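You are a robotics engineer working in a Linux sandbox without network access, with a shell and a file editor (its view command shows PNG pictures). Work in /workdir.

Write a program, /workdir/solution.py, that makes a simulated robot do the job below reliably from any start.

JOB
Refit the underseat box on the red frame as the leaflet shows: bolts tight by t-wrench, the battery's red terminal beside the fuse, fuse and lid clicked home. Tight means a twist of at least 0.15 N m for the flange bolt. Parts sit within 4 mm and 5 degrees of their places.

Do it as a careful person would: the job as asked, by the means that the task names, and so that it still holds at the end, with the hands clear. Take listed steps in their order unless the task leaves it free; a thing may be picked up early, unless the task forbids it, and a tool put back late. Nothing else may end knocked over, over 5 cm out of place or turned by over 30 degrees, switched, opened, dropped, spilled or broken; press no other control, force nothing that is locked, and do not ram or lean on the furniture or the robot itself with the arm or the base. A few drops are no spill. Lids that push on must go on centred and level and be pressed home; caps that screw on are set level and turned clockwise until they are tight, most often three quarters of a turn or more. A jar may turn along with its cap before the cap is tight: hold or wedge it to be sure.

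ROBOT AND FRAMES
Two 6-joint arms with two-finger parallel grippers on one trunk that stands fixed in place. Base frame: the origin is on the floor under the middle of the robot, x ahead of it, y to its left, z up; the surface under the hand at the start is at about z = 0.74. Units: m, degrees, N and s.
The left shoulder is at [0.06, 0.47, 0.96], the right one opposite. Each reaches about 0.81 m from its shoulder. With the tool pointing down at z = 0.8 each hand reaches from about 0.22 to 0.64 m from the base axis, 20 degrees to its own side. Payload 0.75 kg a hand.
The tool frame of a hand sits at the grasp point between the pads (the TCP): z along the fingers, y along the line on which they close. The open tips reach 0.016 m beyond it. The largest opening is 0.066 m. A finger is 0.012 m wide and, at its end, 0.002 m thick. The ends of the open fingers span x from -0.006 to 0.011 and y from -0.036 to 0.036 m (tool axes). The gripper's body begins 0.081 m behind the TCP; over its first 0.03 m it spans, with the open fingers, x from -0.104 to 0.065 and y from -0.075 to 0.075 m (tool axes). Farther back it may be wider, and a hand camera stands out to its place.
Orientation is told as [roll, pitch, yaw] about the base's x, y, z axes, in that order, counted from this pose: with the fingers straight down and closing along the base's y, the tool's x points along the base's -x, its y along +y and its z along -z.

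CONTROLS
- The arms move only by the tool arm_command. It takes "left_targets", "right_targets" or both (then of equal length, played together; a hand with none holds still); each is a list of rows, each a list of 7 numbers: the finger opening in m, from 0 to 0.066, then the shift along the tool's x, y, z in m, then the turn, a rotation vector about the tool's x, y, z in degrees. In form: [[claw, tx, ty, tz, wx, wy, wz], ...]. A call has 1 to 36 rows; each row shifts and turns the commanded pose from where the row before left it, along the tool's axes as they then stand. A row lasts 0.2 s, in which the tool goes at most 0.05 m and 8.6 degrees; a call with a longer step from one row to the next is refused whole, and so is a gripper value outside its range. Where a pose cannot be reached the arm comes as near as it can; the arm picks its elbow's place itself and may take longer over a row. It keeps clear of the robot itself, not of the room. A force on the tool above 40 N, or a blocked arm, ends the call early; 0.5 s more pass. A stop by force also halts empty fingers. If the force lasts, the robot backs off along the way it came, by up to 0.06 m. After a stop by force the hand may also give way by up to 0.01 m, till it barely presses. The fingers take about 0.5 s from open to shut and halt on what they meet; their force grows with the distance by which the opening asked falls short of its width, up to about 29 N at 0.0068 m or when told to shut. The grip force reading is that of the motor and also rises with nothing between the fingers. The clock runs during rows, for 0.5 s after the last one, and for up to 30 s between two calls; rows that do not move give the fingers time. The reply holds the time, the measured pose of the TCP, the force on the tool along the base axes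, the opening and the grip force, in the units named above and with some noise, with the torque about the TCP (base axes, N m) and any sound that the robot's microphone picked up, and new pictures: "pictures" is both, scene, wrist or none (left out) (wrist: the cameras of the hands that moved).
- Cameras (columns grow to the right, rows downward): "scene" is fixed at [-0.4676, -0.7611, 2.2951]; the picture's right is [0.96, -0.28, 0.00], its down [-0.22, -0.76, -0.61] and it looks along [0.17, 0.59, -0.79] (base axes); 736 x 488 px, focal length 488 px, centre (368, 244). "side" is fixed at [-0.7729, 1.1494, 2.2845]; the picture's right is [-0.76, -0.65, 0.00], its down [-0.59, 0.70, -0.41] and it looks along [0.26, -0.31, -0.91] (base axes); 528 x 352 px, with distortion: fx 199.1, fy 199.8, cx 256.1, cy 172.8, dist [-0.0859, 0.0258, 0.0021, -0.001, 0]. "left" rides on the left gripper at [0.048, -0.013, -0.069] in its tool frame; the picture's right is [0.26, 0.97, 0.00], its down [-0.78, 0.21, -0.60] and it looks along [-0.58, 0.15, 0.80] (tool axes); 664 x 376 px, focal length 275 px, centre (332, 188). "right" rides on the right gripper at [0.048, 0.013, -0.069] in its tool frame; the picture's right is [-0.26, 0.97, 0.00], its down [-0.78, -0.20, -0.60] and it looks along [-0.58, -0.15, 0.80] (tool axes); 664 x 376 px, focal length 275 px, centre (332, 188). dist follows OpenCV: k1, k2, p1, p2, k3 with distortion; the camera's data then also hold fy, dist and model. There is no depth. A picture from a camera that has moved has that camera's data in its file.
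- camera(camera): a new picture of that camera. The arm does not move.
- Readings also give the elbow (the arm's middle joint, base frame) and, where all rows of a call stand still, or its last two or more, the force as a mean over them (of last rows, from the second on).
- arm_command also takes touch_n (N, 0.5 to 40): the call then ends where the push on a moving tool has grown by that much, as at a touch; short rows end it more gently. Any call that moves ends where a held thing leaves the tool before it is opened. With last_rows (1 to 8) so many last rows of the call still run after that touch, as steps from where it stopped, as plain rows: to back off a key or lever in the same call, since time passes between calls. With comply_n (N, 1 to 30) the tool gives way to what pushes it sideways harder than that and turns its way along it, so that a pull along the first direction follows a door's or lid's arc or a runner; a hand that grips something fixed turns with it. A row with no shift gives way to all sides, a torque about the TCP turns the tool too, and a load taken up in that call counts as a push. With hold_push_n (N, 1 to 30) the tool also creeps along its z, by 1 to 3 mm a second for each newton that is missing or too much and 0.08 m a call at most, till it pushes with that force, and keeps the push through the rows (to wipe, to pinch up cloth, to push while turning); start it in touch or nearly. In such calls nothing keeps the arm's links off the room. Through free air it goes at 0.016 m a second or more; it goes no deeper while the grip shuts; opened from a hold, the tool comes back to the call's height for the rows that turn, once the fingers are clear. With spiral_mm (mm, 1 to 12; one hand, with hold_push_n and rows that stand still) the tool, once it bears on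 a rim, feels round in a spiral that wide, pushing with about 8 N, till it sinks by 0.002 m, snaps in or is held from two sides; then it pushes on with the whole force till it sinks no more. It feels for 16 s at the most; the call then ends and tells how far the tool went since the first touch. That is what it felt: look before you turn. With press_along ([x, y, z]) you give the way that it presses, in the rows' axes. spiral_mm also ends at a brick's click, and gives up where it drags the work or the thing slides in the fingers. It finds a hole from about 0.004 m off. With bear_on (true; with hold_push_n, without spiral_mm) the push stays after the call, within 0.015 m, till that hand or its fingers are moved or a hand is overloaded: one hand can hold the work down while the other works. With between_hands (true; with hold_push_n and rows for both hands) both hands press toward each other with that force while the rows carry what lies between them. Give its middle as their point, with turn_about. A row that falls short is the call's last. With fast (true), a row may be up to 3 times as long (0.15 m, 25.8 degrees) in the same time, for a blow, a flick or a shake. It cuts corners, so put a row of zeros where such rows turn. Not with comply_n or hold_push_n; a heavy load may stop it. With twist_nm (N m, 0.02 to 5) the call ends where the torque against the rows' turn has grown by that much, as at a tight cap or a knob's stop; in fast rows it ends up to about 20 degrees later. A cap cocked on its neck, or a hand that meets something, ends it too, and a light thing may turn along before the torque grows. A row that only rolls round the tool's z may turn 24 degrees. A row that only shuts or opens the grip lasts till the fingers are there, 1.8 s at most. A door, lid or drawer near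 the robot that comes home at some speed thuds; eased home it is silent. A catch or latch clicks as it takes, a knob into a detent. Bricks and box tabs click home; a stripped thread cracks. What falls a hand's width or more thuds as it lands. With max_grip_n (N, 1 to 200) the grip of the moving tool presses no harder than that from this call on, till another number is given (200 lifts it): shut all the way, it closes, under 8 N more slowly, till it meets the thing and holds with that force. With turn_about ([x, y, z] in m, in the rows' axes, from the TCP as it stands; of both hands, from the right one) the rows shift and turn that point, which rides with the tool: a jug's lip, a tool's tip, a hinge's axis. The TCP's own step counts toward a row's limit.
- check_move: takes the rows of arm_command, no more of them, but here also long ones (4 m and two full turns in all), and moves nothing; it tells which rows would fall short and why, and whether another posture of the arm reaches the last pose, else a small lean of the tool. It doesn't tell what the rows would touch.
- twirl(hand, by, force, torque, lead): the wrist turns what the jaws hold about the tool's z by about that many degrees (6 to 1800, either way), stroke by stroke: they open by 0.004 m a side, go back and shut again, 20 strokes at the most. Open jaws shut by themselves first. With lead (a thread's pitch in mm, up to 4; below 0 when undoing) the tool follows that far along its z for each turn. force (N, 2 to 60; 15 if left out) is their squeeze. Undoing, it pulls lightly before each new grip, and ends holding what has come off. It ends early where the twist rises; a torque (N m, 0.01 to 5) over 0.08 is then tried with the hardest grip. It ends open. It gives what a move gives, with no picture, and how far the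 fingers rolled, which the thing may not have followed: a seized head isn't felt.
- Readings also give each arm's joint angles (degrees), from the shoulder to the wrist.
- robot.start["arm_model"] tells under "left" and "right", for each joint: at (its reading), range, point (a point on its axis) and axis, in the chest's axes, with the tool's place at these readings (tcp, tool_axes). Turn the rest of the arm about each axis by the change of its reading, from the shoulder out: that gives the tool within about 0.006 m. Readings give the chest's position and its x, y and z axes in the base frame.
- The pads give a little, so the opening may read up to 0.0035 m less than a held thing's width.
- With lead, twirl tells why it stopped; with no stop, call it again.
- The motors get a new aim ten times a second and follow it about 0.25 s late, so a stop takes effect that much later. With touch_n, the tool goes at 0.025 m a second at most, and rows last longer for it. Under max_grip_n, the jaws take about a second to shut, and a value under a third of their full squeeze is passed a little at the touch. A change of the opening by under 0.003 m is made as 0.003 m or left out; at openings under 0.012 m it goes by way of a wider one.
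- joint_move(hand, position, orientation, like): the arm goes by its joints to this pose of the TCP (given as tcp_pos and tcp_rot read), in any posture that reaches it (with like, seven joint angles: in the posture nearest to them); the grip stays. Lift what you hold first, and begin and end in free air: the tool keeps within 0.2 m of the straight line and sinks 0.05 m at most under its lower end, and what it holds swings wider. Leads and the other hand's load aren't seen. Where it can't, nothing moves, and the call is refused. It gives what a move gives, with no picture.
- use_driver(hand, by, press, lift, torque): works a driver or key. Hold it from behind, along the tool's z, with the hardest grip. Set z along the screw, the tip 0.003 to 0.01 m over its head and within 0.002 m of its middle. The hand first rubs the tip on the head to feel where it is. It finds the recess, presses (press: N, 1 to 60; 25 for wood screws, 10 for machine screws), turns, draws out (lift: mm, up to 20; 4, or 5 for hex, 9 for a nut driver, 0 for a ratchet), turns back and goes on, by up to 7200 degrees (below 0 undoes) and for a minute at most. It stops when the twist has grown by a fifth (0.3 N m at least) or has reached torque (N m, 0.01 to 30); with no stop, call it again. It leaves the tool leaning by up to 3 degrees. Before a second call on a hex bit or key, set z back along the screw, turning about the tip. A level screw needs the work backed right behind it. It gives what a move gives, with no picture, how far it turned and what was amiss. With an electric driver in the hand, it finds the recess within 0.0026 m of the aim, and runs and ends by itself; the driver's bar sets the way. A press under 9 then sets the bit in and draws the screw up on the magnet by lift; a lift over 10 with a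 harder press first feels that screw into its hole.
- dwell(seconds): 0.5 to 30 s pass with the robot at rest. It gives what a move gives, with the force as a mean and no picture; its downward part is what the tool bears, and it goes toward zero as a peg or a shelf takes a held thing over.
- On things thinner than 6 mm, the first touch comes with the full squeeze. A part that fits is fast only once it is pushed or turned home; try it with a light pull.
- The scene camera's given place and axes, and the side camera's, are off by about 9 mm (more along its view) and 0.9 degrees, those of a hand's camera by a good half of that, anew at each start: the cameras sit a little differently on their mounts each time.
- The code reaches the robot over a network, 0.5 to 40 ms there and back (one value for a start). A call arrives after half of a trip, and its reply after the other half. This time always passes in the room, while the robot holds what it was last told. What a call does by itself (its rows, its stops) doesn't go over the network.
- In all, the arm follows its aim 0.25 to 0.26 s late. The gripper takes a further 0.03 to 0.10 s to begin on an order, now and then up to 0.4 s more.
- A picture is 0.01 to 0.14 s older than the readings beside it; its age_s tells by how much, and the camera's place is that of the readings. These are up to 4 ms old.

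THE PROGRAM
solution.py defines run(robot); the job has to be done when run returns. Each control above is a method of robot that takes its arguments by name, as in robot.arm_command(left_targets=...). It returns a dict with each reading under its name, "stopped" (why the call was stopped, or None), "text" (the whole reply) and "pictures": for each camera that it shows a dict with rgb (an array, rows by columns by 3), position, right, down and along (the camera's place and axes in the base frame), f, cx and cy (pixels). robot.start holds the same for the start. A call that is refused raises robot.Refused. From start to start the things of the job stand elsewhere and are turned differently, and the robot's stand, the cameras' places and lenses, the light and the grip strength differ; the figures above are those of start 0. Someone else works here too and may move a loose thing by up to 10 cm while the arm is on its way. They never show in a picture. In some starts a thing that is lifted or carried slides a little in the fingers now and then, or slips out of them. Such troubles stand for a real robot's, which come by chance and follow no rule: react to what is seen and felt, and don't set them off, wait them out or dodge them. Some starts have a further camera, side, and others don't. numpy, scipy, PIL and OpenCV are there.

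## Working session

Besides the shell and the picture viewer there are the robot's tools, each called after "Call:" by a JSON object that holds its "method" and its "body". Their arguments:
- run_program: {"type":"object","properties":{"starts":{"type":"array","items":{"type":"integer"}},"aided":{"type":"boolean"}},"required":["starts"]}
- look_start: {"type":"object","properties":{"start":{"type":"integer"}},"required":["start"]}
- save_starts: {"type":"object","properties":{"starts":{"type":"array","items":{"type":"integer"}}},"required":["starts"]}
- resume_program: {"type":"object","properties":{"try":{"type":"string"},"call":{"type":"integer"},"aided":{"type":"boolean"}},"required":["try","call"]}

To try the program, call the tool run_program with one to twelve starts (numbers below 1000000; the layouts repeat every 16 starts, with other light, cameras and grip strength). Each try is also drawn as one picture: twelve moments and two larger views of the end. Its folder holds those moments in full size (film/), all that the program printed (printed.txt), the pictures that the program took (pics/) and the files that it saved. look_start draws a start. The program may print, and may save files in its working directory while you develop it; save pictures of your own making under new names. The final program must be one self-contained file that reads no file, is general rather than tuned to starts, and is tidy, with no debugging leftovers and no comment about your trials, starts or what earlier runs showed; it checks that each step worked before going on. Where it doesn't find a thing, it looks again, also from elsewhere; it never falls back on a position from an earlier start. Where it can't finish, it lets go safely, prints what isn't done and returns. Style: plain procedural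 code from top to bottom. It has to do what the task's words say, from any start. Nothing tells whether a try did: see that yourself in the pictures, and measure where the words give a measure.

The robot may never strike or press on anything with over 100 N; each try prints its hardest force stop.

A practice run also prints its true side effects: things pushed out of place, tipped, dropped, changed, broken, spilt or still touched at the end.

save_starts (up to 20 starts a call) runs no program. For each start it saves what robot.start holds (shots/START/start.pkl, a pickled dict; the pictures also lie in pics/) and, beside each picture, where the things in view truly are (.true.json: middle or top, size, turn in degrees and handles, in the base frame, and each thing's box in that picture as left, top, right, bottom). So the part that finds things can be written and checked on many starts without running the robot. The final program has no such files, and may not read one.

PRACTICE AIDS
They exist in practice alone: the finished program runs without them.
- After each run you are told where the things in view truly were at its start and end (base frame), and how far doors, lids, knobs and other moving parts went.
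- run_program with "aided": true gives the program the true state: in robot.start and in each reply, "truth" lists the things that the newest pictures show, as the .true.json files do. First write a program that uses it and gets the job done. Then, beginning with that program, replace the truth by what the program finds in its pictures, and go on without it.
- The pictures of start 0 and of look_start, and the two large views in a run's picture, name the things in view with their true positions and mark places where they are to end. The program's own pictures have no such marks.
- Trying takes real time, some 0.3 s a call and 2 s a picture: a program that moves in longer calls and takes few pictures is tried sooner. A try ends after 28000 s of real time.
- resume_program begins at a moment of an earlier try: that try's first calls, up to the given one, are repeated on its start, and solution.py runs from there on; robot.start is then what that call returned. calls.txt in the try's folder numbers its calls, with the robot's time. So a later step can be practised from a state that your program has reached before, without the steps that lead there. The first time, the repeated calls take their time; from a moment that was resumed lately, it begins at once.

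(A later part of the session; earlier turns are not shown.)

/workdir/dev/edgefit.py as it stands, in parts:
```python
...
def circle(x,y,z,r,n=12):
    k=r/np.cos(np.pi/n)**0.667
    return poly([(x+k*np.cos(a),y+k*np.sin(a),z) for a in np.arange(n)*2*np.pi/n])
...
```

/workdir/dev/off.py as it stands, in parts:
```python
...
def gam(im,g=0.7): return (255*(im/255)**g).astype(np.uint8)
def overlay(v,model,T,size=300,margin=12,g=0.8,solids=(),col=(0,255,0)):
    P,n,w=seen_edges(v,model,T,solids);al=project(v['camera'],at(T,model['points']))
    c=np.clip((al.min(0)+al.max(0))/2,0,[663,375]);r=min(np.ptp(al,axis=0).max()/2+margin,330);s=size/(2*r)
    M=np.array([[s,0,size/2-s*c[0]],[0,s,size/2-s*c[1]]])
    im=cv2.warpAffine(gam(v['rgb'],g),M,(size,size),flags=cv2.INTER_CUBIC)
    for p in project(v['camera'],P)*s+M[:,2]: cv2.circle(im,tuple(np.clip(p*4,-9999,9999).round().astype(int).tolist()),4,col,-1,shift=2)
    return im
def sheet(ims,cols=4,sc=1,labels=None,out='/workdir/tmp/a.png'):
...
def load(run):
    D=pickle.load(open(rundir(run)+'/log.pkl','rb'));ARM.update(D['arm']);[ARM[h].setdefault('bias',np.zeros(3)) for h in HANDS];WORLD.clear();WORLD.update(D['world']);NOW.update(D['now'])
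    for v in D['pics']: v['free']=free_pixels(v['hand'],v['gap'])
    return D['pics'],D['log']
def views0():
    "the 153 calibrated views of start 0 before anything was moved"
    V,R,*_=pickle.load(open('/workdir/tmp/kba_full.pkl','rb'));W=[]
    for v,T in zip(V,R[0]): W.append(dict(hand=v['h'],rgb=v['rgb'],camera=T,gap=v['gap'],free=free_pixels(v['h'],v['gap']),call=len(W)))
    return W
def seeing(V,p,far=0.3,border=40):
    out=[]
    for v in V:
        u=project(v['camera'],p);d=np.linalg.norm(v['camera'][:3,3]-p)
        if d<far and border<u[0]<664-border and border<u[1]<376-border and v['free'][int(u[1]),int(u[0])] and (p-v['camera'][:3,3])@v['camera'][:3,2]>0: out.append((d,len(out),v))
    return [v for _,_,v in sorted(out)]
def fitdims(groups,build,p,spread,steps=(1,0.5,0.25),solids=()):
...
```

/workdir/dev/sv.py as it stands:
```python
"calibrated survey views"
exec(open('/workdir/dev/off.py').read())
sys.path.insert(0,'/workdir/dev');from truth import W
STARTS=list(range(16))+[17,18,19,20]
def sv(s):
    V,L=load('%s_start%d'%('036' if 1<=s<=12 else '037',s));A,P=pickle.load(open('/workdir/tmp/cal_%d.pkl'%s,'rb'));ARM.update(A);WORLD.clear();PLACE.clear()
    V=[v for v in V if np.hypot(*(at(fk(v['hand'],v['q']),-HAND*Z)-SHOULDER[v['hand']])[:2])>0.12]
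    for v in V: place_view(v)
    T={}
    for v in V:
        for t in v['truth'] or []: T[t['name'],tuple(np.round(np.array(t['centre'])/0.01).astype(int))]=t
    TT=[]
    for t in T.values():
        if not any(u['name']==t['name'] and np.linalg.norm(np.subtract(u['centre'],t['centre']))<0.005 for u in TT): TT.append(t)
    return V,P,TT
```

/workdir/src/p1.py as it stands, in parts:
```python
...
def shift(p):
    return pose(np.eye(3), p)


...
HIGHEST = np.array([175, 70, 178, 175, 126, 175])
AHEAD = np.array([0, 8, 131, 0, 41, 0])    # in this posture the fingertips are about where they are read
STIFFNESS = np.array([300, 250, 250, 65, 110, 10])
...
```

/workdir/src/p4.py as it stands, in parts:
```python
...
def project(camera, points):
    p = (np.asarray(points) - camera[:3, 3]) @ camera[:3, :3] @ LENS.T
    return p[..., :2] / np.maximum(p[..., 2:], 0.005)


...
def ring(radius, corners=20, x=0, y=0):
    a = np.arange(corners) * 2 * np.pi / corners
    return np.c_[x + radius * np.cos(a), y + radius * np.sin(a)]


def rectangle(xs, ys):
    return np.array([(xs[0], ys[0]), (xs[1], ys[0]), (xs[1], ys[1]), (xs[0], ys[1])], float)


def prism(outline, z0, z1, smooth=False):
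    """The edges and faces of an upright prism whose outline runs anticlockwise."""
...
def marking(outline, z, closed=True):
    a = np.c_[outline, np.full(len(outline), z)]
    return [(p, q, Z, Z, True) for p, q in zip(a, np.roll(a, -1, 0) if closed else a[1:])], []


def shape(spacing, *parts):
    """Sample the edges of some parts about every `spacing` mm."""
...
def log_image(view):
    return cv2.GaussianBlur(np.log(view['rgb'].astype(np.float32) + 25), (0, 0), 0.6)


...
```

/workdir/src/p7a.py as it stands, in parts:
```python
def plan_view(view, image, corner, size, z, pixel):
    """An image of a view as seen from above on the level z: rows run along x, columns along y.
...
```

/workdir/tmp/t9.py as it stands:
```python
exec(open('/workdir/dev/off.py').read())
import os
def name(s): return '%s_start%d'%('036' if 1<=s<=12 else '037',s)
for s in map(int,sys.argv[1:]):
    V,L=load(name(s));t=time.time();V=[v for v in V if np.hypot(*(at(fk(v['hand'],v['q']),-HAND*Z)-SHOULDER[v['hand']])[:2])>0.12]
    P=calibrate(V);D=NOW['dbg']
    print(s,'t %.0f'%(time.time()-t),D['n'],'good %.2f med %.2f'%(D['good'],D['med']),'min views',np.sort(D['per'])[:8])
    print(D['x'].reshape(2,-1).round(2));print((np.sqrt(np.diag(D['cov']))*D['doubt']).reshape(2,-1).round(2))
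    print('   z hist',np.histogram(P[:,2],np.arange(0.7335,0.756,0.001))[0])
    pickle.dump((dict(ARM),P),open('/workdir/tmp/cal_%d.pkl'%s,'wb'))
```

```bash
cd /workdir; export OMP_NUM_THREADS=1; sed -i 's/AHEAD = np.array(\[0, 8, 131/AHEAD = np.array([0, 9, 130/' src/p1.py; (python tmp/t9.py 0 1 2 3 4 5 6 7 8 9 > tmp/o1.txt &  python tmp/t9.py 10 11 12 13 14 15 17 18 19 20 > tmp/o2.txt; wait); grep -h "good" tmp/o1.txt tmp/o2.txt | cut -c 1-60;  cat > tmp/t21.py <<'E'
exec(open('/workdir/dev/sv.py').read())
ims=[];lab=[]
for s in map(int,sys.argv[1:]):
    V,P,T=sv(s)
    for t in T:
        if 'bolt' in t['name']:
            c=np.array(t['centre']);S=seeing(V,c,0.6,20)[:3]
            for v in S:
                u=project(v['camera'],c);ims.append(cv2.resize(cv2.getRectSubPix(gam(v['rgb'],0.8),(44,44),tuple(map(float,u))),None,fx=2.6,fy=2.6,interpolation=cv2.INTER_CUBIC));lab.append('%d %d'%(s,1000*np.linalg.norm(v['camera'][:3,3]-c)))
sheet(ims,12,1,lab)
E
python tmp/t21.py 0 1 4 6 9 10 12 14
```

```text
0 t 27 11872 good 0.78 med 0.23 min views [140 188 198 235 2
1 t 27 23170 good 0.86 med 0.19 min views [217 259 455 473 4
2 t 24 24374 good 0.89 med 0.16 min views [252 304 412 470 5
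3 t 27 12269 good 0.77 med 0.23 min views [117 132 182 184 2
4 t 25 21020 good 0.88 med 0.20 min views [242 259 343 427 5
5 t 23 14618 good 0.85 med 0.19 min views [ 91 118 151 197 2
6 t 22 14190 good 0.80 med 0.25 min views [ 46 123 134 196 2
7 t 28 16916 good 0.81 med 0.23 min views [155 209 228 245 2
8 t 21 17200 good 0.86 med 0.19 min views [186 264 420 472 4
9 t 20 11890 good 0.81 med 0.22 min views [115 137 194 213 2
10 t 22 12416 good 0.75 med 0.23 min views [ 12  50  70 189 
11 t 28 15980 good 0.80 med 0.21 min views [ 66 100 140 218 
12 t 19 16022 good 0.83 med 0.19 min views [150 188 237 242 
13 t 25 15046 good 0.83 med 0.20 min views [128 222 234 238 
14 t 21 17843 good 0.87 med 0.18 min views [133 147 151 169 
15 t 21 14599 good 0.84 med 0.19 min views [ 75  99 102 197 
17 t 21 13557 good 0.80 med 0.22 min views [ 97 109 153 191 
18 t 29 24649 good 0.86 med 0.21 min views [315 386 444 462 
19 t 25 14365 good 0.79 med 0.23 min views [119 137 193 242 
20 t 19 15405 good 0.87 med 0.20 min views [118 176 249 379 
```

View /workdir/tmp/a.png

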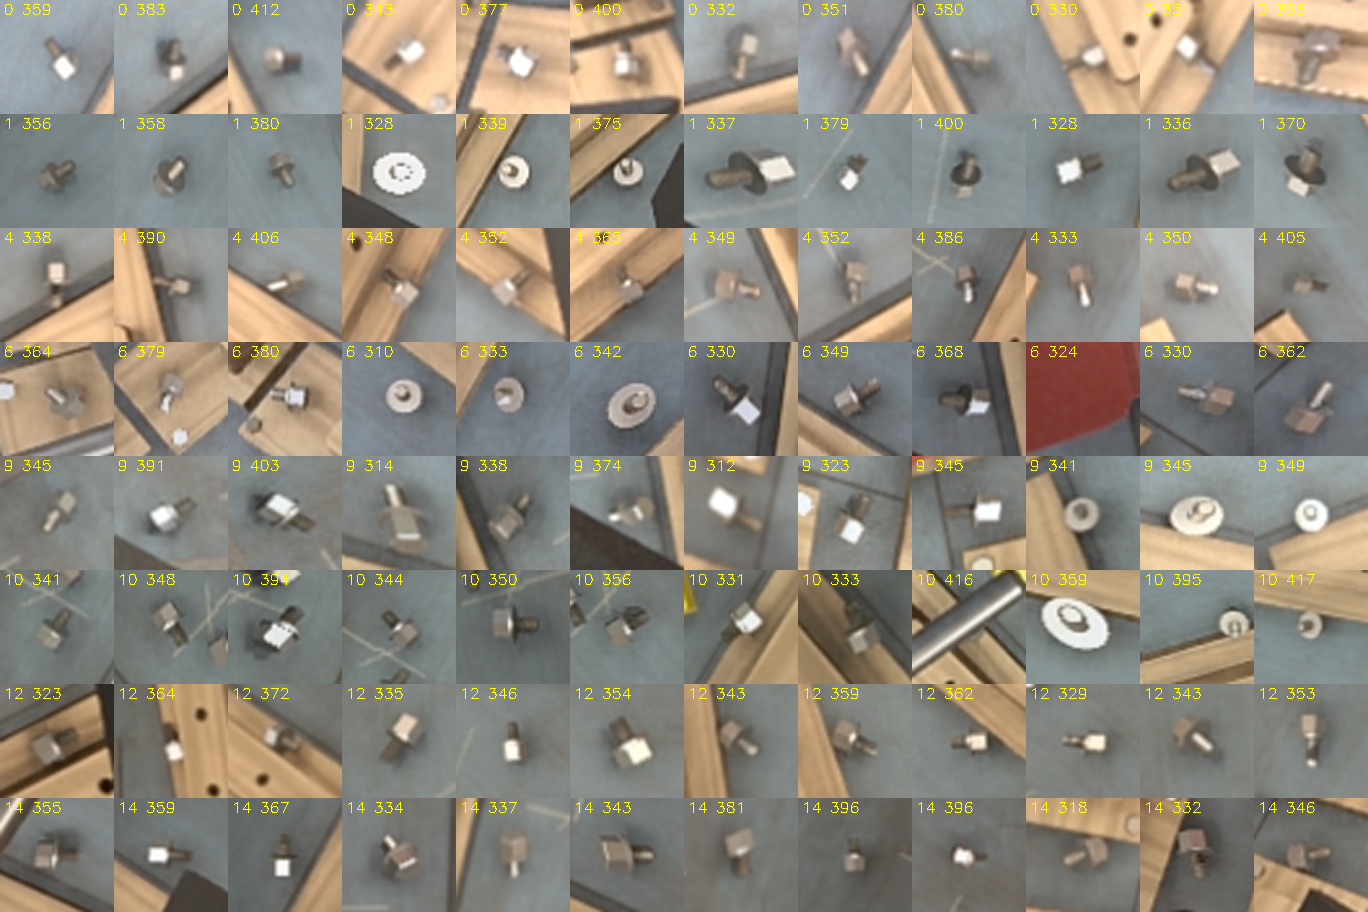

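```bash
cd /workdir; export OMP_NUM_THREADS=1; cat > tmp/t22.py <<'E'
exec(open('/workdir/dev/sv.py').read())
import warnings;warnings.simplefilter('ignore')
def blobs(views,corner,size,z,pixel,sig,sat):
    L=[]
    for view in views:
        flat, covered, _ = plan_view(view, log_image(view), corner, size, z, pixel)
        gy, gx = (cv2.Scharr(flat, -1, *order) / 32 for order in ((1, 0), (0, 1)))
        xx, xy, yy = (cv2.transform(p, np.full((1, 3), 1 / 3)) for p in (gx * gx, gx * gy, gy * gy))
        st=np.sqrt(xx+yy)+1e-6
        J=cv2.GaussianBlur(np.dstack([xx+yy,xx-yy,2*xy])/(st*(st+sat))[...,None],(0,0),sig)
        m=J[...,0]-np.hypot(J[...,1],J[...,2])
        m[cv2.erode(np.uint8(covered),np.ones((9,9)))==0]=np.nan;L.append(m)
    L=np.sort(np.array(L),0);n=np.sum(~np.isnan(L),0)
    return [np.nan_to_num(np.take_along_axis(L,(n*f).astype(int)[None].clip(0,len(L)-1),0)[0])*(n>=3) for f in(0.25,0.5)]
for s in map(int,sys.argv[1:]):
    V,P,T=sv(s);corner=np.array([0.24,-0.3]);size=(350,650);px=0.0015
    tr=[np.array(u['centre'][:2]) for u in T if 'bolt' in u['name']]
    row=[]
    for sig,sat in((2.5,0.04),(2.5,0.1),(1.8,0.1)):
      for M in blobs(V,corner,size,0.749,px,sig,sat):
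        peaks=np.argwhere((M==cv2.dilate(M,np.ones((9,9))))&(M>0));peaks=peaks[np.argsort(-M[tuple(peaks.T)])][:200]*px+corner
        row.append(sorted(next((i for i,p in enumerate(peaks) if np.linalg.norm(p-c)<0.008),999) for c in tr))
        if len(row)==3: cv2.imwrite('/workdir/tmp/b.png',cv2.resize(np.clip(M*700,0,255).astype(np.uint8)[::-1,::-1],None,fx=2,fy=2))
    print(s,*row,flush=True)
E
(python tmp/t22.py 0 1 2 3 4 5 6 7 > tmp/o1.txt &  python tmp/t22.py 8 9 10 11 12 13 14 15 > tmp/o2.txt; wait); cat tmp/o1.txt tmp/o2.txt
```

```text
0 [4, 5, 10, 999] [0, 2, 7, 14] [4, 7, 9, 999] [0, 3, 6, 12] [3, 13, 999, 999] [1, 2, 6, 8]
1 [1, 5, 7, 8] [0, 3, 9, 999] [1, 2, 4, 10] [0, 1, 2, 9] [1, 2, 4, 7] [0, 1, 2, 4]
2 [0, 3, 6, 9] [1, 5, 7, 8] [0, 2, 3, 6] [0, 2, 4, 7] [0, 1, 2, 4] [0, 2, 3, 4]
3 [1, 4, 14, 21] [1, 6, 10, 23] [2, 3, 7, 16] [1, 5, 8, 27] [0, 3, 7, 15] [0, 2, 3, 14]
4 [6, 7, 9, 22] [1, 4, 8, 999] [1, 6, 8, 14] [1, 3, 7, 20] [1, 6, 10, 12] [0, 4, 8, 24]
5 [2, 6, 8, 999] [0, 2, 3, 6] [0, 1, 6, 8] [0, 1, 4, 6] [0, 3, 4, 15] [0, 1, 3, 6]
6 [3, 6, 27, 999] [1, 2, 10, 15] [3, 6, 23, 999] [1, 3, 19, 999] [3, 5, 19, 999] [0, 2, 6, 14]
7 [0, 5, 6, 8] [2, 4, 9, 999] [0, 1, 5, 10] [0, 2, 10, 999] [0, 1, 9, 999] [0, 1, 8, 999]
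8 [0, 2, 6, 8] [0, 4, 5, 9] [0, 1, 2, 5] [0, 1, 4, 8] [0, 1, 3, 4] [0, 1, 2, 5]
9 [0, 3, 9, 999] [3, 4, 6, 17] [0, 3, 13, 999] [1, 4, 6, 19] [2, 7, 13, 999] [3, 6, 13, 999]
10 [4, 8, 11, 14] [5, 7, 9, 999] [5, 9, 10, 12] [7, 8, 9, 999] [1, 9, 10, 13] [7, 8, 999, 999]
11 [0, 4, 8, 17] [0, 3, 4, 6] [0, 2, 7, 13] [0, 2, 4, 5] [0, 3, 4, 15] [0, 3, 5, 6]
12 [0, 3, 4, 5] [0, 5, 8, 999] [0, 1, 3, 4] [0, 1, 3, 8] [0, 2, 4, 7] [0, 1, 3, 7]
13 [3, 4, 9, 999] [10, 24, 999, 999] [3, 5, 9, 19] [3, 10, 999, 999] [5, 10, 999, 999] [6, 9, 18, 19]
14 [0, 4, 6, 9] [0, 2, 3, 6] [0, 3, 5, 9] [0, 1, 3, 7] [0, 3, 4, 6] [0, 1, 2, 4]
15 [0, 1, 4, 20] [1, 3, 6, 9] [0, 1, 5, 16] [1, 3, 6, 11] [0, 1, 7, 11] [1, 2, 3, 8]
```

View /workdir/tmp/b.png

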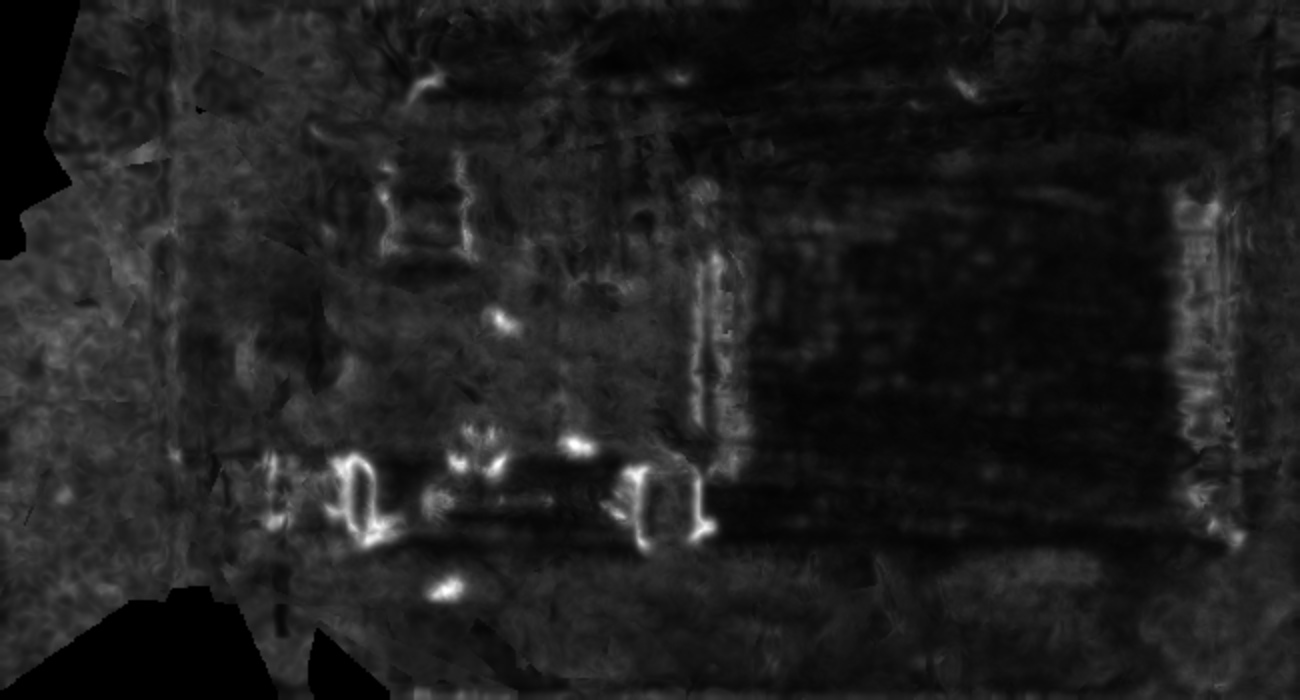

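```bash
cd /workdir; export OMP_NUM_THREADS=1; cat > tmp/t23.py <<'E'
exec(open('/workdir/dev/sv.py').read())
ims=[]
for s in map(int,sys.argv[1:]):
    A,P=pickle.load(open('/workdir/tmp/cal_%d.pkl'%s,'rb'));wx,wy=W[s%16]
    im=np.zeros((300,560,3),np.uint8)
    f=lambda x,y:(int((0.8-y)/0.003),int((1.05-x)/0.003))
    cv2.rectangle(im,f(wx-0.14,wy+0.11),f(wx+0.38,wy-1.075),(70,70,70),1)
    for p in P[np.argsort(-np.abs(P[:,2]-0.74))]:
        c=(0,255,0) if abs(p[2]-0.74)<0.002 else (0,0,160) if p[2]<0.74 else (150,100,0) if p[2]<0.765 else (255,0,0) if p[2]<0.87 else (255,255,255)
        if np.abs(p).max()<3: cv2.circle(im,f(*p[:2]),1 if c[1]==255 else 0,c,-1)
    ims.append(im)
sheet(ims,3,1,sys.argv[1:])
E
python tmp/t23.py 0 1 3 5 6 9 10 12 13 14 15 17
```

```text
(no output)
```

View /workdir/tmp/a.png

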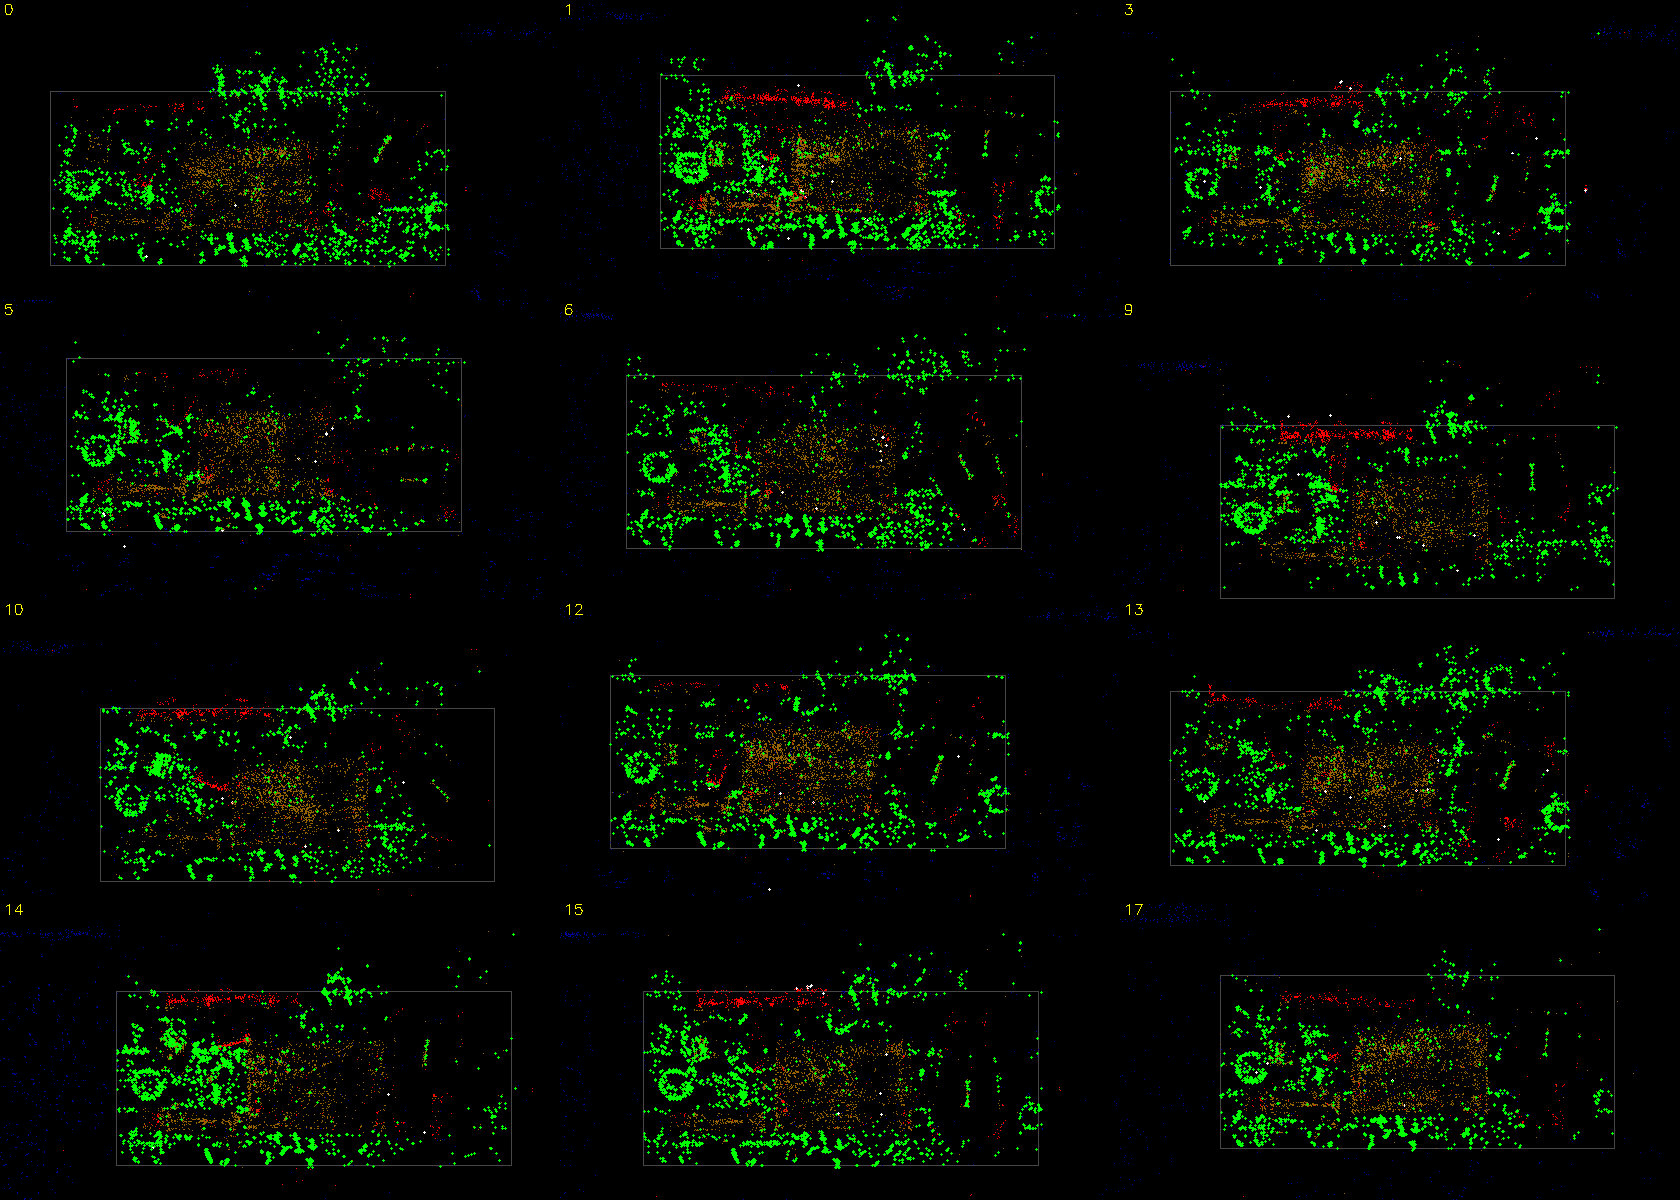

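```bash
cd /workdir; export OMP_NUM_THREADS=1; cat > tmp/t24.py <<'E'
exec(open('/workdir/dev/off.py').read())
V=views0()
def rack(a,b,t,c,d0,d1,top,xo): return shape(4,prism(rectangle((-b,b),(-a,a)),0,t),prism(rectangle((-c+xo,c+xo),(d0,d1)),t,top))
T=shift([0.387,0.391,0.74]);S=seeing(V,T[:3,3],0.4,60)[:14];print(len(S))
g=[[S,T]];p=fitdims(g,rack,dict(a=105,b=30,t=8,c=14,d0=-88,d1=54,top=21.5,xo=0),[1,1,0.3,0.1,0.1,0.5])
ims=[overlay(v,rack(**p),g[0][1],400) for v in S[:4]]
def stand(a,b,t,c,top,r,xo,yo): return shape(3,prism(rectangle((-b+xo,b+xo),(-a+yo,a+yo)),0,t),prism(rectangle((-c,c),(-c,c)),t,top),marking(ring(r,20),top))
T=shift([0.396,0.537,0.74]);S=seeing(V,T[:3,3]+0.03*Z,0.4,60)[:14];print(len(S))
g=[[S,T]];p=fitdims(g,stand,dict(a=34,b=30,t=8,c=18,top=57,r=9.5,xo=0,yo=0),[1,1,0.3,0.1,0.1,0.5])
ims+=[overlay(v,stand(**p),g[0][1],400) for v in S[:4]]
sheet(ims,4)
E
python tmp/t24.py
```

```text
14
{'a': 105, 'b': 30, 't': 8, 'c': 13, 'd0': -88, 'd1': 51, 'top': 21.5, 'xo': 0} 0.4829 ['[386.1 391.9 740. ] tilt 0.0 az 144.5 yaw -0.3']
{'a': 105, 'b': 29.5, 't': 8, 'c': 12.5, 'd0': -88.5, 'd1': 50.5, 'top': 21.5, 'xo': 0} 0.4872 ['[386.1 392.1 740.1] tilt 0.0 az 121.1 yaw -0.3']
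{'a': 105.25, 'b': 29.75, 't': 7.5, 'c': 12.75, 'd0': -88.75, 'd1': 50.5, 'top': 21.5, 'xo': 0} 0.4901 ['[386.1 392.2 740.1] tilt 0.0 az 94.8 yaw -0.3']
14
{'a': 32, 'b': 28, 't': 8, 'c': 18, 'top': 57, 'r': 11.5, 'xo': 0, 'yo': 0} 0.3554 ['[396.8 537.5 740. ] tilt 0.0 az -136.9 yaw -0.1']
{'a': 32, 'b': 28, 't': 7.5, 'c': 17.5, 'top': 57.5, 'r': 11.5, 'xo': 0, 'yo': 0} 0.3639 ['[397.  537.2 740.1] tilt 0.0 az -148.6 yaw -0.1']
{'a': 31.75, 'b': 28, 't': 7.5, 'c': 17.5, 'top': 57.25, 'r': 11.75, 'xo': 0.25, 'yo': 0} 0.3656 ['[397.  537.  740.1] tilt 0.0 az -124.8 yaw -0.1']
```

View /workdir/tmp/a.png

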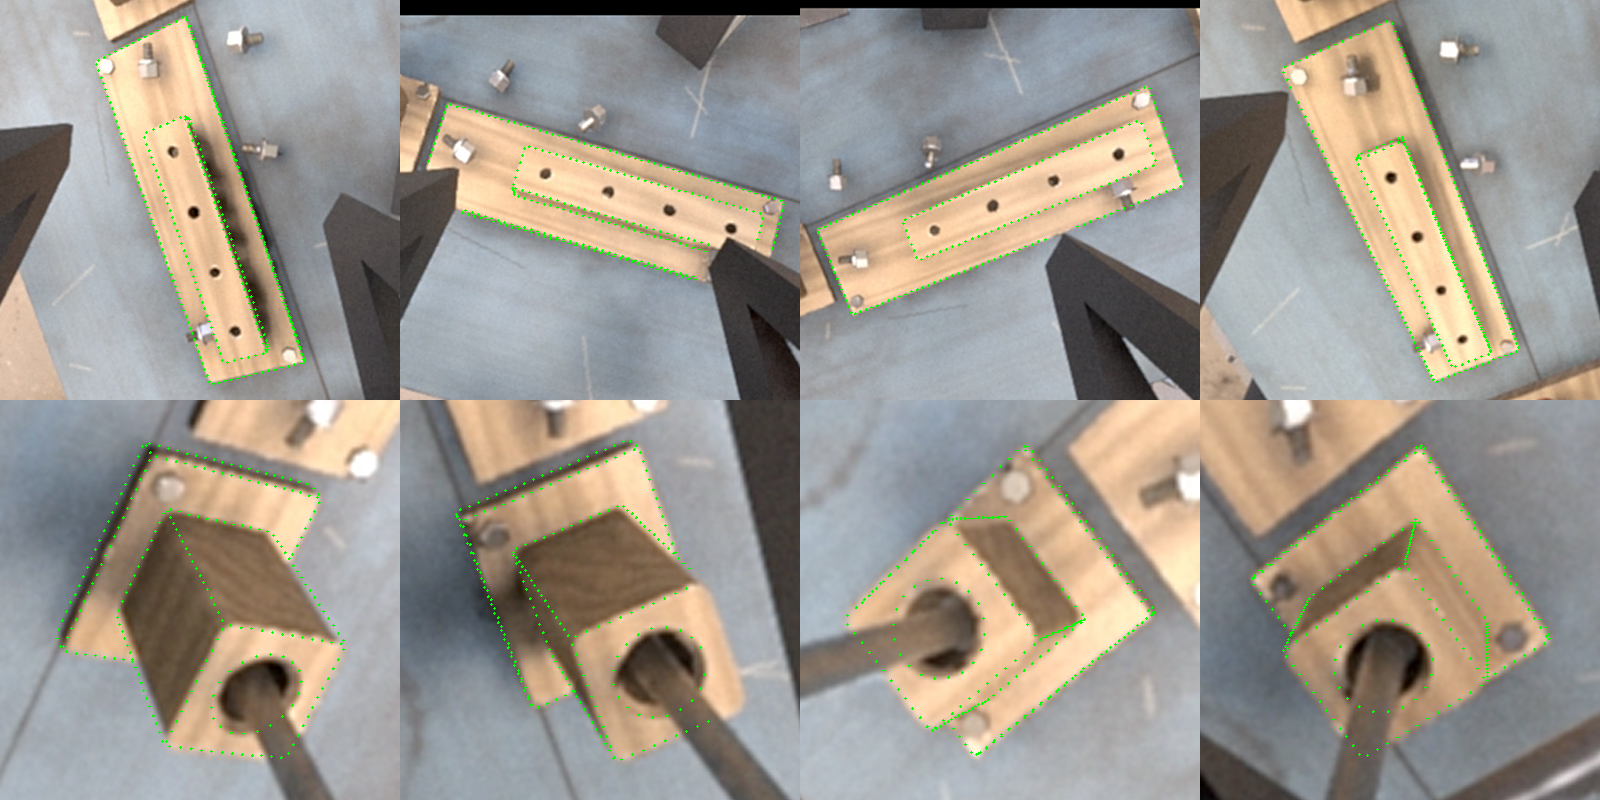

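```bash
cd /workdir; export OMP_NUM_THREADS=1; cat > tmp/t24.py <<'E'
exec(open('/workdir/dev/off.py').read())
V=views0()
def stand(a,b,t,cx,cy,top,r,xo,yo): return shape(3,prism(rectangle((-b+xo,b+xo),(-a+yo,a+yo)),0,t),prism(rectangle((-cx,cx),(-cy,cy)),t,top),marking(ring(r,20),top))
T=shift([0.397,0.537,0.74]);S=seeing(V,T[:3,3]+0.03*Z,0.4,60)[:20];print(len(S))
for top in(53,57,61,65):
    g=[[S,T]];p=fitdims(g,stand,dict(a=32,b=28,t=8,cx=18,cy=18,top=top,r=9.5,xo=0,yo=0),[.5,.5,0.1,0.1,0.1,0.5],(1,0.5))
    if top==61: ims=[overlay(v,stand(**p),g[0][1],400) for v in S[:8]]
sheet(ims,4)
E
python tmp/t24.py
```

```text
15
{'a': 32, 'b': 28, 't': 8, 'cx': 17, 'cy': 17, 'top': 56, 'r': 10.5, 'xo': 0, 'yo': 0} 0.3572 ['[397.  537.2 740. ] tilt 0.0 az 58.7 yaw -0.0']
{'a': 32, 'b': 28, 't': 7.5, 'cx': 17.5, 'cy': 17.5, 'top': 56.5, 'r': 11.0, 'xo': 0, 'yo': 0} 0.362 ['[397.  537.1 740. ] tilt 0.0 az 54.3 yaw -0.0']
{'a': 32, 'b': 28, 't': 8, 'cx': 17, 'cy': 18, 'top': 57, 'r': 11.5, 'xo': 0, 'yo': 0} 0.3579 ['[396.9 537.1 740. ] tilt 0.0 az 128.1 yaw -0.0']
{'a': 32, 'b': 28, 't': 7.5, 'cx': 17.5, 'cy': 17.5, 'top': 57.5, 'r': 11.5, 'xo': 0, 'yo': 0} 0.3634 ['[397.  537.2 740. ] tilt 0.0 az 140.7 yaw -0.0']
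{'a': 32, 'b': 28, 't': 8, 'cx': 17, 'cy': 18, 'top': 57, 'r': 11.5, 'xo': 0, 'yo': 0} 0.357 ['[397.1 537.  740. ] tilt 0.0 az -78.5 yaw -0.1']
{'a': 32, 'b': 28, 't': 7.5, 'cx': 17.5, 'cy': 17.5, 'top': 57.5, 'r': 11.5, 'xo': 0, 'yo': 0} 0.3629 ['[397.1 537.1 740. ] tilt 0.0 az -68.9 yaw 0.0']
{'a': 32, 'b': 28, 't': 8, 'cx': 17, 'cy': 17, 'top': 56, 'r': 10.5, 'xo': 0, 'yo': 0} 0.3565 ['[397.1 537.  740. ] tilt 0.0 az -72.9 yaw -0.0']
{'a': 32, 'b': 28, 't': 7.5, 'cx': 17.5, 'cy': 17.5, 'top': 56.5, 'r': 10.5, 'xo': 0, 'yo': 0} 0.3619 ['[397.  537.1 740. ] tilt 0.0 az -108.6 yaw -0.0']
```

View /workdir/tmp/a.png

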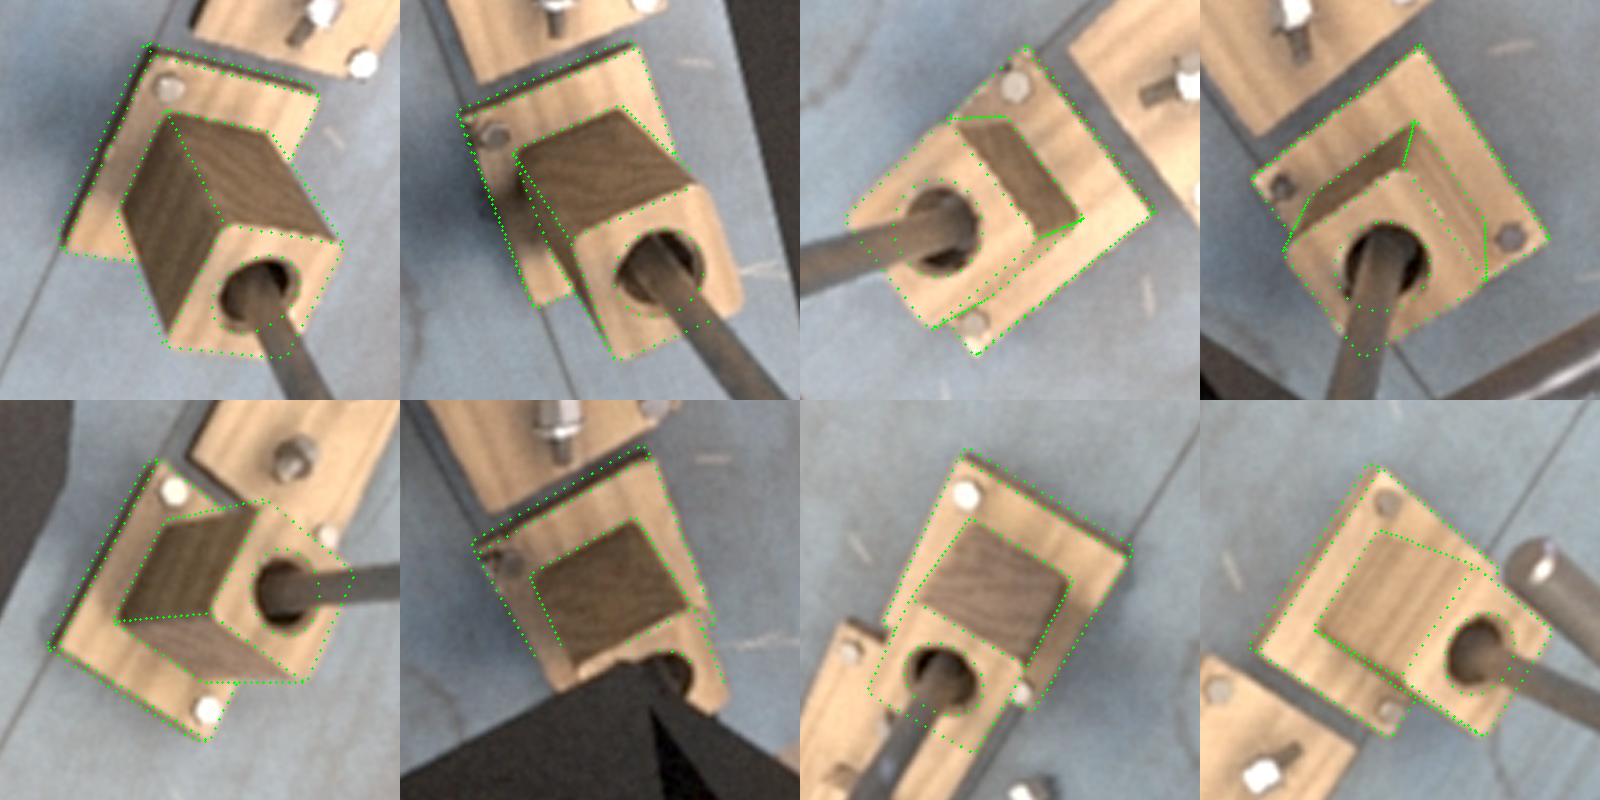

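```bash
cd /workdir; grep -v "settle\|allow" runs/023_*/printed.txt | cut -c1-220 | tail -42; grep "turn\|back" runs/024_*/printed.txt | cut -c1-260 | sed -n 1,44p
```

```text
[-56.416  15.427 123.683 -70.509 -74.243  39.382]
[14] hover t 296.8 pad [451.5 224.2 978.9] miss [0. 0. 0.] dq [0. 0. 0. 0. 0. 0.] F [-0.2, -0.8, -3.9] M [-0.02, -0.2, 0.29] gap 0.008 28.7
   tip [ 0.5 -0.8  4.7]
        flange bolt [0.445, 0.232, 0.867] 12.0 0 [0.858, 0.877]
        short t-wrench [0.444, 0.227, 0.963] -57.0 3 [0.878, 1.048]
[17] touch t 298.6 pad [453.2 228.7 974.6] miss [ 0.5 -0.9  4.4] dq [ 0.  -0.1 -0.1  0.7 -0.6  0.2] F [0.5, 0.7, -0.8] M [0.06, -0.15, -0.02] gap 0.008 28.6
   tip [ 2.  -0.3  0.3]
        flange bolt [0.445, 0.232, 0.867] 12.0 0 [0.858, 0.877]
        short t-wrench [0.446, 0.231, 0.959] -55.0 1 [0.876, 1.042]
[20] a -5 t 300.2 pad [453.3 227.6 970. ] miss [ 0.8 -0.   3.8] dq [ 0.1 -0.1 -0.2  0.3 -0.5  0.1] F [2.8, -4.5, -2.2] M [0.02, -0.03, 0.14] gap 0.0066 29.2
   tip [ 2.1 -0.1 -4.3]
        flange bolt [0.445, 0.232, 0.867] 0.0 0 [0.858, 0.877]
        short t-wrench [0.444, 0.231, 0.955] -66.0 1 [0.872, 1.037]
[23] a -20 t 301.8 pad [452.8 225.4 968.4] miss [ 1.  -0.5  2.2] dq [-0.1  0.1 -0.3 -0.1 -0.5  0.3] F [2.0, -2.5, -4.4] M [-0.05, -0.17, 0.17] gap 0.0066 28.6
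   tip [ 2.  -0.6 -5.9]
        flange bolt [0.445, 0.232, 0.867] -15.0 0 [0.858, 0.877]
        short t-wrench [0.444, 0.232, 0.953] -81.0 1 [0.87, 1.036]
[26] a -35 t 303.4 pad [452.2 224.3 968.2] miss [ 1.4 -0.   2. ] dq [-0.   0.1 -0.2 -0.3 -0.3 -0.2] F [1.8, -1.6, 0.6] M [0.11, 0.24, 0.09] gap 0.0066 29.0
   tip [ 1.8 -1.  -6.1]
        flange bolt [0.445, 0.232, 0.867] -29.0 0 [0.858, 0.877]
        short t-wrench [0.444, 0.232, 0.953] -95.0 1 [0.87, 1.036]
[29] a -50 t 305.0 pad [449.1 224.2 968.1] miss [-0.2  1.1  1.9] dq [-0.2 -0.1  0.3 -1.  -0.6  0.5] F [-3.5, 0.1, -1.5] M [-0.03, -0.05, 0.09] gap 0.0066 28.7
   tip [ 0.4  0.2 -6.2]
        flange bolt [0.445, 0.232, 0.867] -45.0 0 [0.858, 0.877]
        short t-wrench [0.443, 0.234, 0.953] -109.0 2 [0.869, 1.036]
[32] a -65 t 306.6 pad [448.5 223.4 967.3] miss [1.1 1.2 1.1] dq [ 0.   0.2  0.2 -1.  -0.6  0.1] F [-0.9, -0.4, -3.2] M [-0.28, -0.11, -0.02] gap 0.0063 29.2
   tip [ 0.6 -0.4 -7. ]
        flange bolt [0.445, 0.232, 0.867] -60.0 0 [0.858, 0.877]
        short t-wrench [0.444, 0.235, 0.952] -124.0 2 [0.867, 1.036]
[35] a -80 t 308.2 pad [446.3 222.5 966.8] miss [0.8 0.5 0.6] dq [ 0.   0.1  0.3 -0.8 -0.2  0.1] F [-4.9, 0.5, -1.0] M [0.25, 0.01, 0.26] gap 0.0063 29.4
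   tip [ 0.2 -0.4 -7.5]
        flange bolt [0.445, 0.232, 0.867] -74.0 0 [0.858, 0.876]
        short t-wrench [0.445, 0.235, 0.952] -139.0 2 [0.868, 1.036]
[8] back t 315 tip [-0.8  1.2 -1.2] F [-1.9, 3.9, 0.0] M [-0.03, 0.11, -0.15] gap 0.0203 ([0.445, 0.232, 0.952], -139.0, 0)
[14] turn 0 t 326 tip [ 0.7  0.1 -1.3] F [-2.0, 0.1, 0.2] M [0.07, -0.07, 0.04] gap 0.0066 ([0.444, 0.234, 0.951], 115.0, 2)
[20] back t 332 tip [-0.9  0.4  0. ] F [-1.8, 4.6, 1.0] M [-0.07, 0.18, -0.29] gap 0.0196 ([0.445, 0.232, 0.951], 116.0, 0)
[26] turn 1 t 342 tip [ 0.6 -1.  -0.4] F [-0.9, 0.9, -0.3] M [-0.33, -0.05, -0.11] gap 0.0063 ([0.444, 0.234, 0.951], 7.0, 2)
[32] back t 348 tip [0.4 0.6 0.7] F [-2.6, 6.1, 1.8] M [-0.07, 0.16, -0.26] gap 0.0203 ([0.445, 0.232, 0.951], 7.0, 0)
[38] turn 2 t 358 tip [ 0.7 -1.6  0.6] F [-2.6, 0.0, 0.3] M [-0.15, -0.02, 0.08] gap 0.0066 ([0.444, 0.233, 0.951], -103.0, 1)
[41] back t 364 tip [-0.6 -0.5 -0.1] F [-0.9, 4.2, -0.2] M [-0.07, 0.22, -0.22] gap 0.0206 ([0.445, 0.232, 0.951], -103.0, 0)
[45] turn 3 t 373 tip [ 0.6 -1.7 -0.3] F [-3.1, -0.3, -0.4] M [-0.17, -0.06, 0.01] gap 0.0063 ([0.444, 0.233, 0.95], 145.0, 1)
[48] back t 379 tip [ 1.4 -1.   0.5] F [-2.0, 4.7, 0.1] M [-0.1, 0.17, -0.27] gap 0.0203 ([0.445, 0.232, 0.95], 146.0, 0)
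[52] turn 4 t 391 tip [ 0.5 -1.7  0.2] F [-5.0, 0.6, 0.2] M [-0.3, -0.07, -0.04] gap 0.0066 ([0.444, 0.232, 0.95], 32.0, 1)
[55] back t 397 tip [ 1.2 -0.1 -0. ] F [-1.4, 4.0, -1.5] M [0.07, -0.09, 0.02] gap 0.0196 ([0.445, 0.232, 0.95], 33.0, 0)
[59] turn 5 t 407 tip [ 0.7 -2.  -0.3] F [-3.4, -0.9, -0.6] M [0.0, 0.01, 0.26] gap 0.0066 ([0.444, 0.232, 0.95], -77.0, 1)
[62] back t 413 tip [ 0.9 -1.3  1.1] F [-2.4, 5.3, 0.3] M [-0.03, 0.07, -0.17] gap 0.0196 ([0.445, 0.232, 0.95], -77.0, 0)
[66] turn 6 t 419 tip [ 0.4 -2.9  0.5] F [-3.9, -0.9, 0.4] M [0.06, -0.02, 0.3] gap 0.0066 ([0.444, 0.232, 0.949], 176.0, 0)
[69] back t 426 tip [ 1.5 -1.1 -0.1] F [-0.8, 4.3, 0.5] M [-0.02, 0.22, -0.24] gap 0.0196 ([0.445, 0.232, 0.949], 176.0, 0)
[73] turn 7 t 436 tip [ 0.4 -2.1 -0.5] F [-2.5, 0.5, -0.9] M [-0.16, -0.05, 0.04] gap 0.0066 ([0.444, 0.232, 0.949], 63.0, 1)
[76] back t 442 tip [ 1.3 -1.5  1.7] F [-3.8, 7.5, 2.0] M [-0.09, 0.19, -0.24] gap 0.0196 ([0.445, 0.232, 0.949], 64.0, 0)
[80] turn 8 t 452 tip [ 0.4 -2.9  1.4] F [-2.2, -0.1, -0.2] M [-0.25, -0.04, -0.02] gap 0.0066 ([0.444, 0.232, 0.949], -47.0, 0)
[83] back t 458 tip [ 0.8 -0.7  1.1] F [-4.3, 5.4, 1.1] M [-0.14, 0.2, -0.17] gap 0.0206 ([0.445, 0.232, 0.949], -47.0, 0)
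[87] turn 9 t 469 tip [ 0.6 -3.1  0.7] F [-4.3, -1.8, 0.7] M [0.07, 0.04, 0.26] gap 0.0066 ([0.445, 0.232, 0.948], -160.0, 0)
[90] back t 475 tip [ 0.9 -1.9  0.3] F [-2.9, 5.9, 0.9] M [-0.07, 0.14, -0.11] gap 0.0196 ([0.445, 0.232, 0.949], -159.0, 0)
[94] turn 10 t 486 tip [ 0.5 -2.2  0.5] F [-6.4, -0.2, -0.5] M [-0.08, 0.03, 0.1] gap 0.0066 ([0.445, 0.232, 0.948], 92.0, 0)
[97] back t 492 tip [ 1.1 -1.8  0.5] F [-3.4, 3.8, 0.0] M [-0.05, 0.16, -0.1] gap 0.0196 ([0.445, 0.232, 0.948], 92.0, 0)
[101] turn 11 t 503 tip [ 0.8 -1.5  0.1] F [-3.5, -0.5, -1.1] M [0.24, 0.02, 0.31] gap 0.0063 ([0.444, 0.233, 0.948], -19.0, 1)
[104] back t 509 tip [ 1.8 -2.2  1.1] F [-1.8, 3.0, 0.3] M [-0.04, 0.25, -0.03] gap 0.0203 ([0.445, 0.232, 0.948], -19.0, 0)
[108] turn 12 t 519 tip [ 0.4 -2.4  0.8] F [-2.8, -0.2, 0.4] M [-0.06, 0.0, 0.17] gap 0.0066 ([0.444, 0.232, 0.948], -130.0, 1)
[111] back t 525 tip [ 0.3 -1.6  0.8] F [-3.4, 4.5, 0.0] M [-0.06, 0.11, -0.17] gap 0.0196 ([0.445, 0.232, 0.948], -130.0, 0)
[115] turn 13 t 536 tip [ 0.4 -2.8  0.8] F [-5.9, -1.7, -0.8] M [-0.02, -0.08, 0.15] gap 0.0056 ([0.444, 0.236, 0.948], -156.0, 3)
[118] back t 543 tip [ 1.  -0.6 -0. ] F [-2.5, 3.0, -2.5] M [0.11, -0.32, 0.11] gap 0.0196 ([0.445, 0.232, 0.948], -156.0, 0)
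[122] turn 14 t 551 tip [ 0.4 -3.7  0. ] F [-5.9, -1.7, 0.7] M [0.12, -0.05, 0.32] gap 0.0053 ([0.444, 0.236, 0.948], -156.0, 3)
[125] back t 557 tip [ 2.  -1.6  1.1] F [-3.3, 6.0, 1.0] M [-0.09, 0.23, -0.23] gap 0.0203 ([0.445, 0.232, 0.948], -156.0, 0)
[129] turn 15 t 568 tip [ 0.5 -4.3  1.2] F [-2.5, -1.1, -0.1] M [-0.3, -0.04, -0.16] gap 0.0056 ([0.444, 0.236, 0.948], -158.0, 3)
[132] back t 574 tip [ 1.  -1.2  0.9] F [-0.6, 2.1, -0.2] M [0.07, -0.01, -0.08] gap 0.0206 ([0.445, 0.232, 0.948], -157.0, 0)
[136] turn 16 t 584 tip [ 0.3 -4.3  1. ] F [-4.0, -2.7, 0.9] M [-0.24, -0.08, 0.07] gap 0.0056 ([0.444, 0.235, 0.948], -159.0, 3)
[139] back t 590 tip [ 1.7 -1.8  0.8] F [-2.1, 4.2, 1.8] M [-0.09, 0.27, -0.16] gap 0.0196 ([0.445, 0.232, 0.948], -158.0, 0)
[143] turn 17 t 600 tip [ 0.2 -3.6  0.9] F [-3.3, -2.5, 0.0] M [0.1, -0.08, 0.36] gap 0.0056 ([0.444, 0.236, 0.948], -159.0, 3)
[146] back t 607 tip [ 0.9 -1.7  0.7] F [-1.6, 3.6, 0.6] M [-0.04, 0.07, -0.09] gap 0.0196 ([0.445, 0.232, 0.948], -159.0, 0)
[150] turn 18 t 615 tip [ 0.4 -4.7  0.7] F [-0.1, -1.0, 1.1] M [-0.32, 0.05, -0.12] gap 0.0056 ([0.444, 0.236, 0.948], -160.0, 3)
[153] back t 621 tip [ 1.3 -2.   0.7] F [-2.5, 3.4, 0.0] M [0.01, 0.01, 0.04] gap 0.0206 ([0.445, 0.232, 0.948], -159.0, 0)
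[157] turn 19 t 631 tip [ 0.4 -4.1  0.9] F [-4.4, -1.2, -0.3] M [-0.27, -0.06, 0.05] gap 0.0053 ([0.444, 0.236, 0.948], -160.0, 3)
[160] back t 637 tip [ 1.3 -2.   1.7] F [-3.1, 5.8, 1.6] M [-0.03, 0.16, -0.25] gap 0.0203 ([0.445, 0.232, 0.948], -159.0, 0)
[164] turn 20 t 648 tip [ 0.2 -4.4  1.9] F [-0.8, 0.0, -0.2] M [-0.26, -0.04, -0.22] gap 0.0056 ([0.444, 0.235, 0.948], -161.0, 3)
[167] back t 654 tip [ 0.9 -0.8  1.3] F [-2.4, 3.2, 0.8] M [-0.09, 0.21, -0.03] gap 0.0206 ([0.445, 0.232, 0.948], -160.0, 0)
[171] turn 21 t 664 tip [ 0.3 -4.6  1.3] F [-0.6, -0.3, 0.2] M [-0.35, -0.02, -0.12] gap 0.0056 ([0.444, 0.236, 0.948], -161.0, 3)
```

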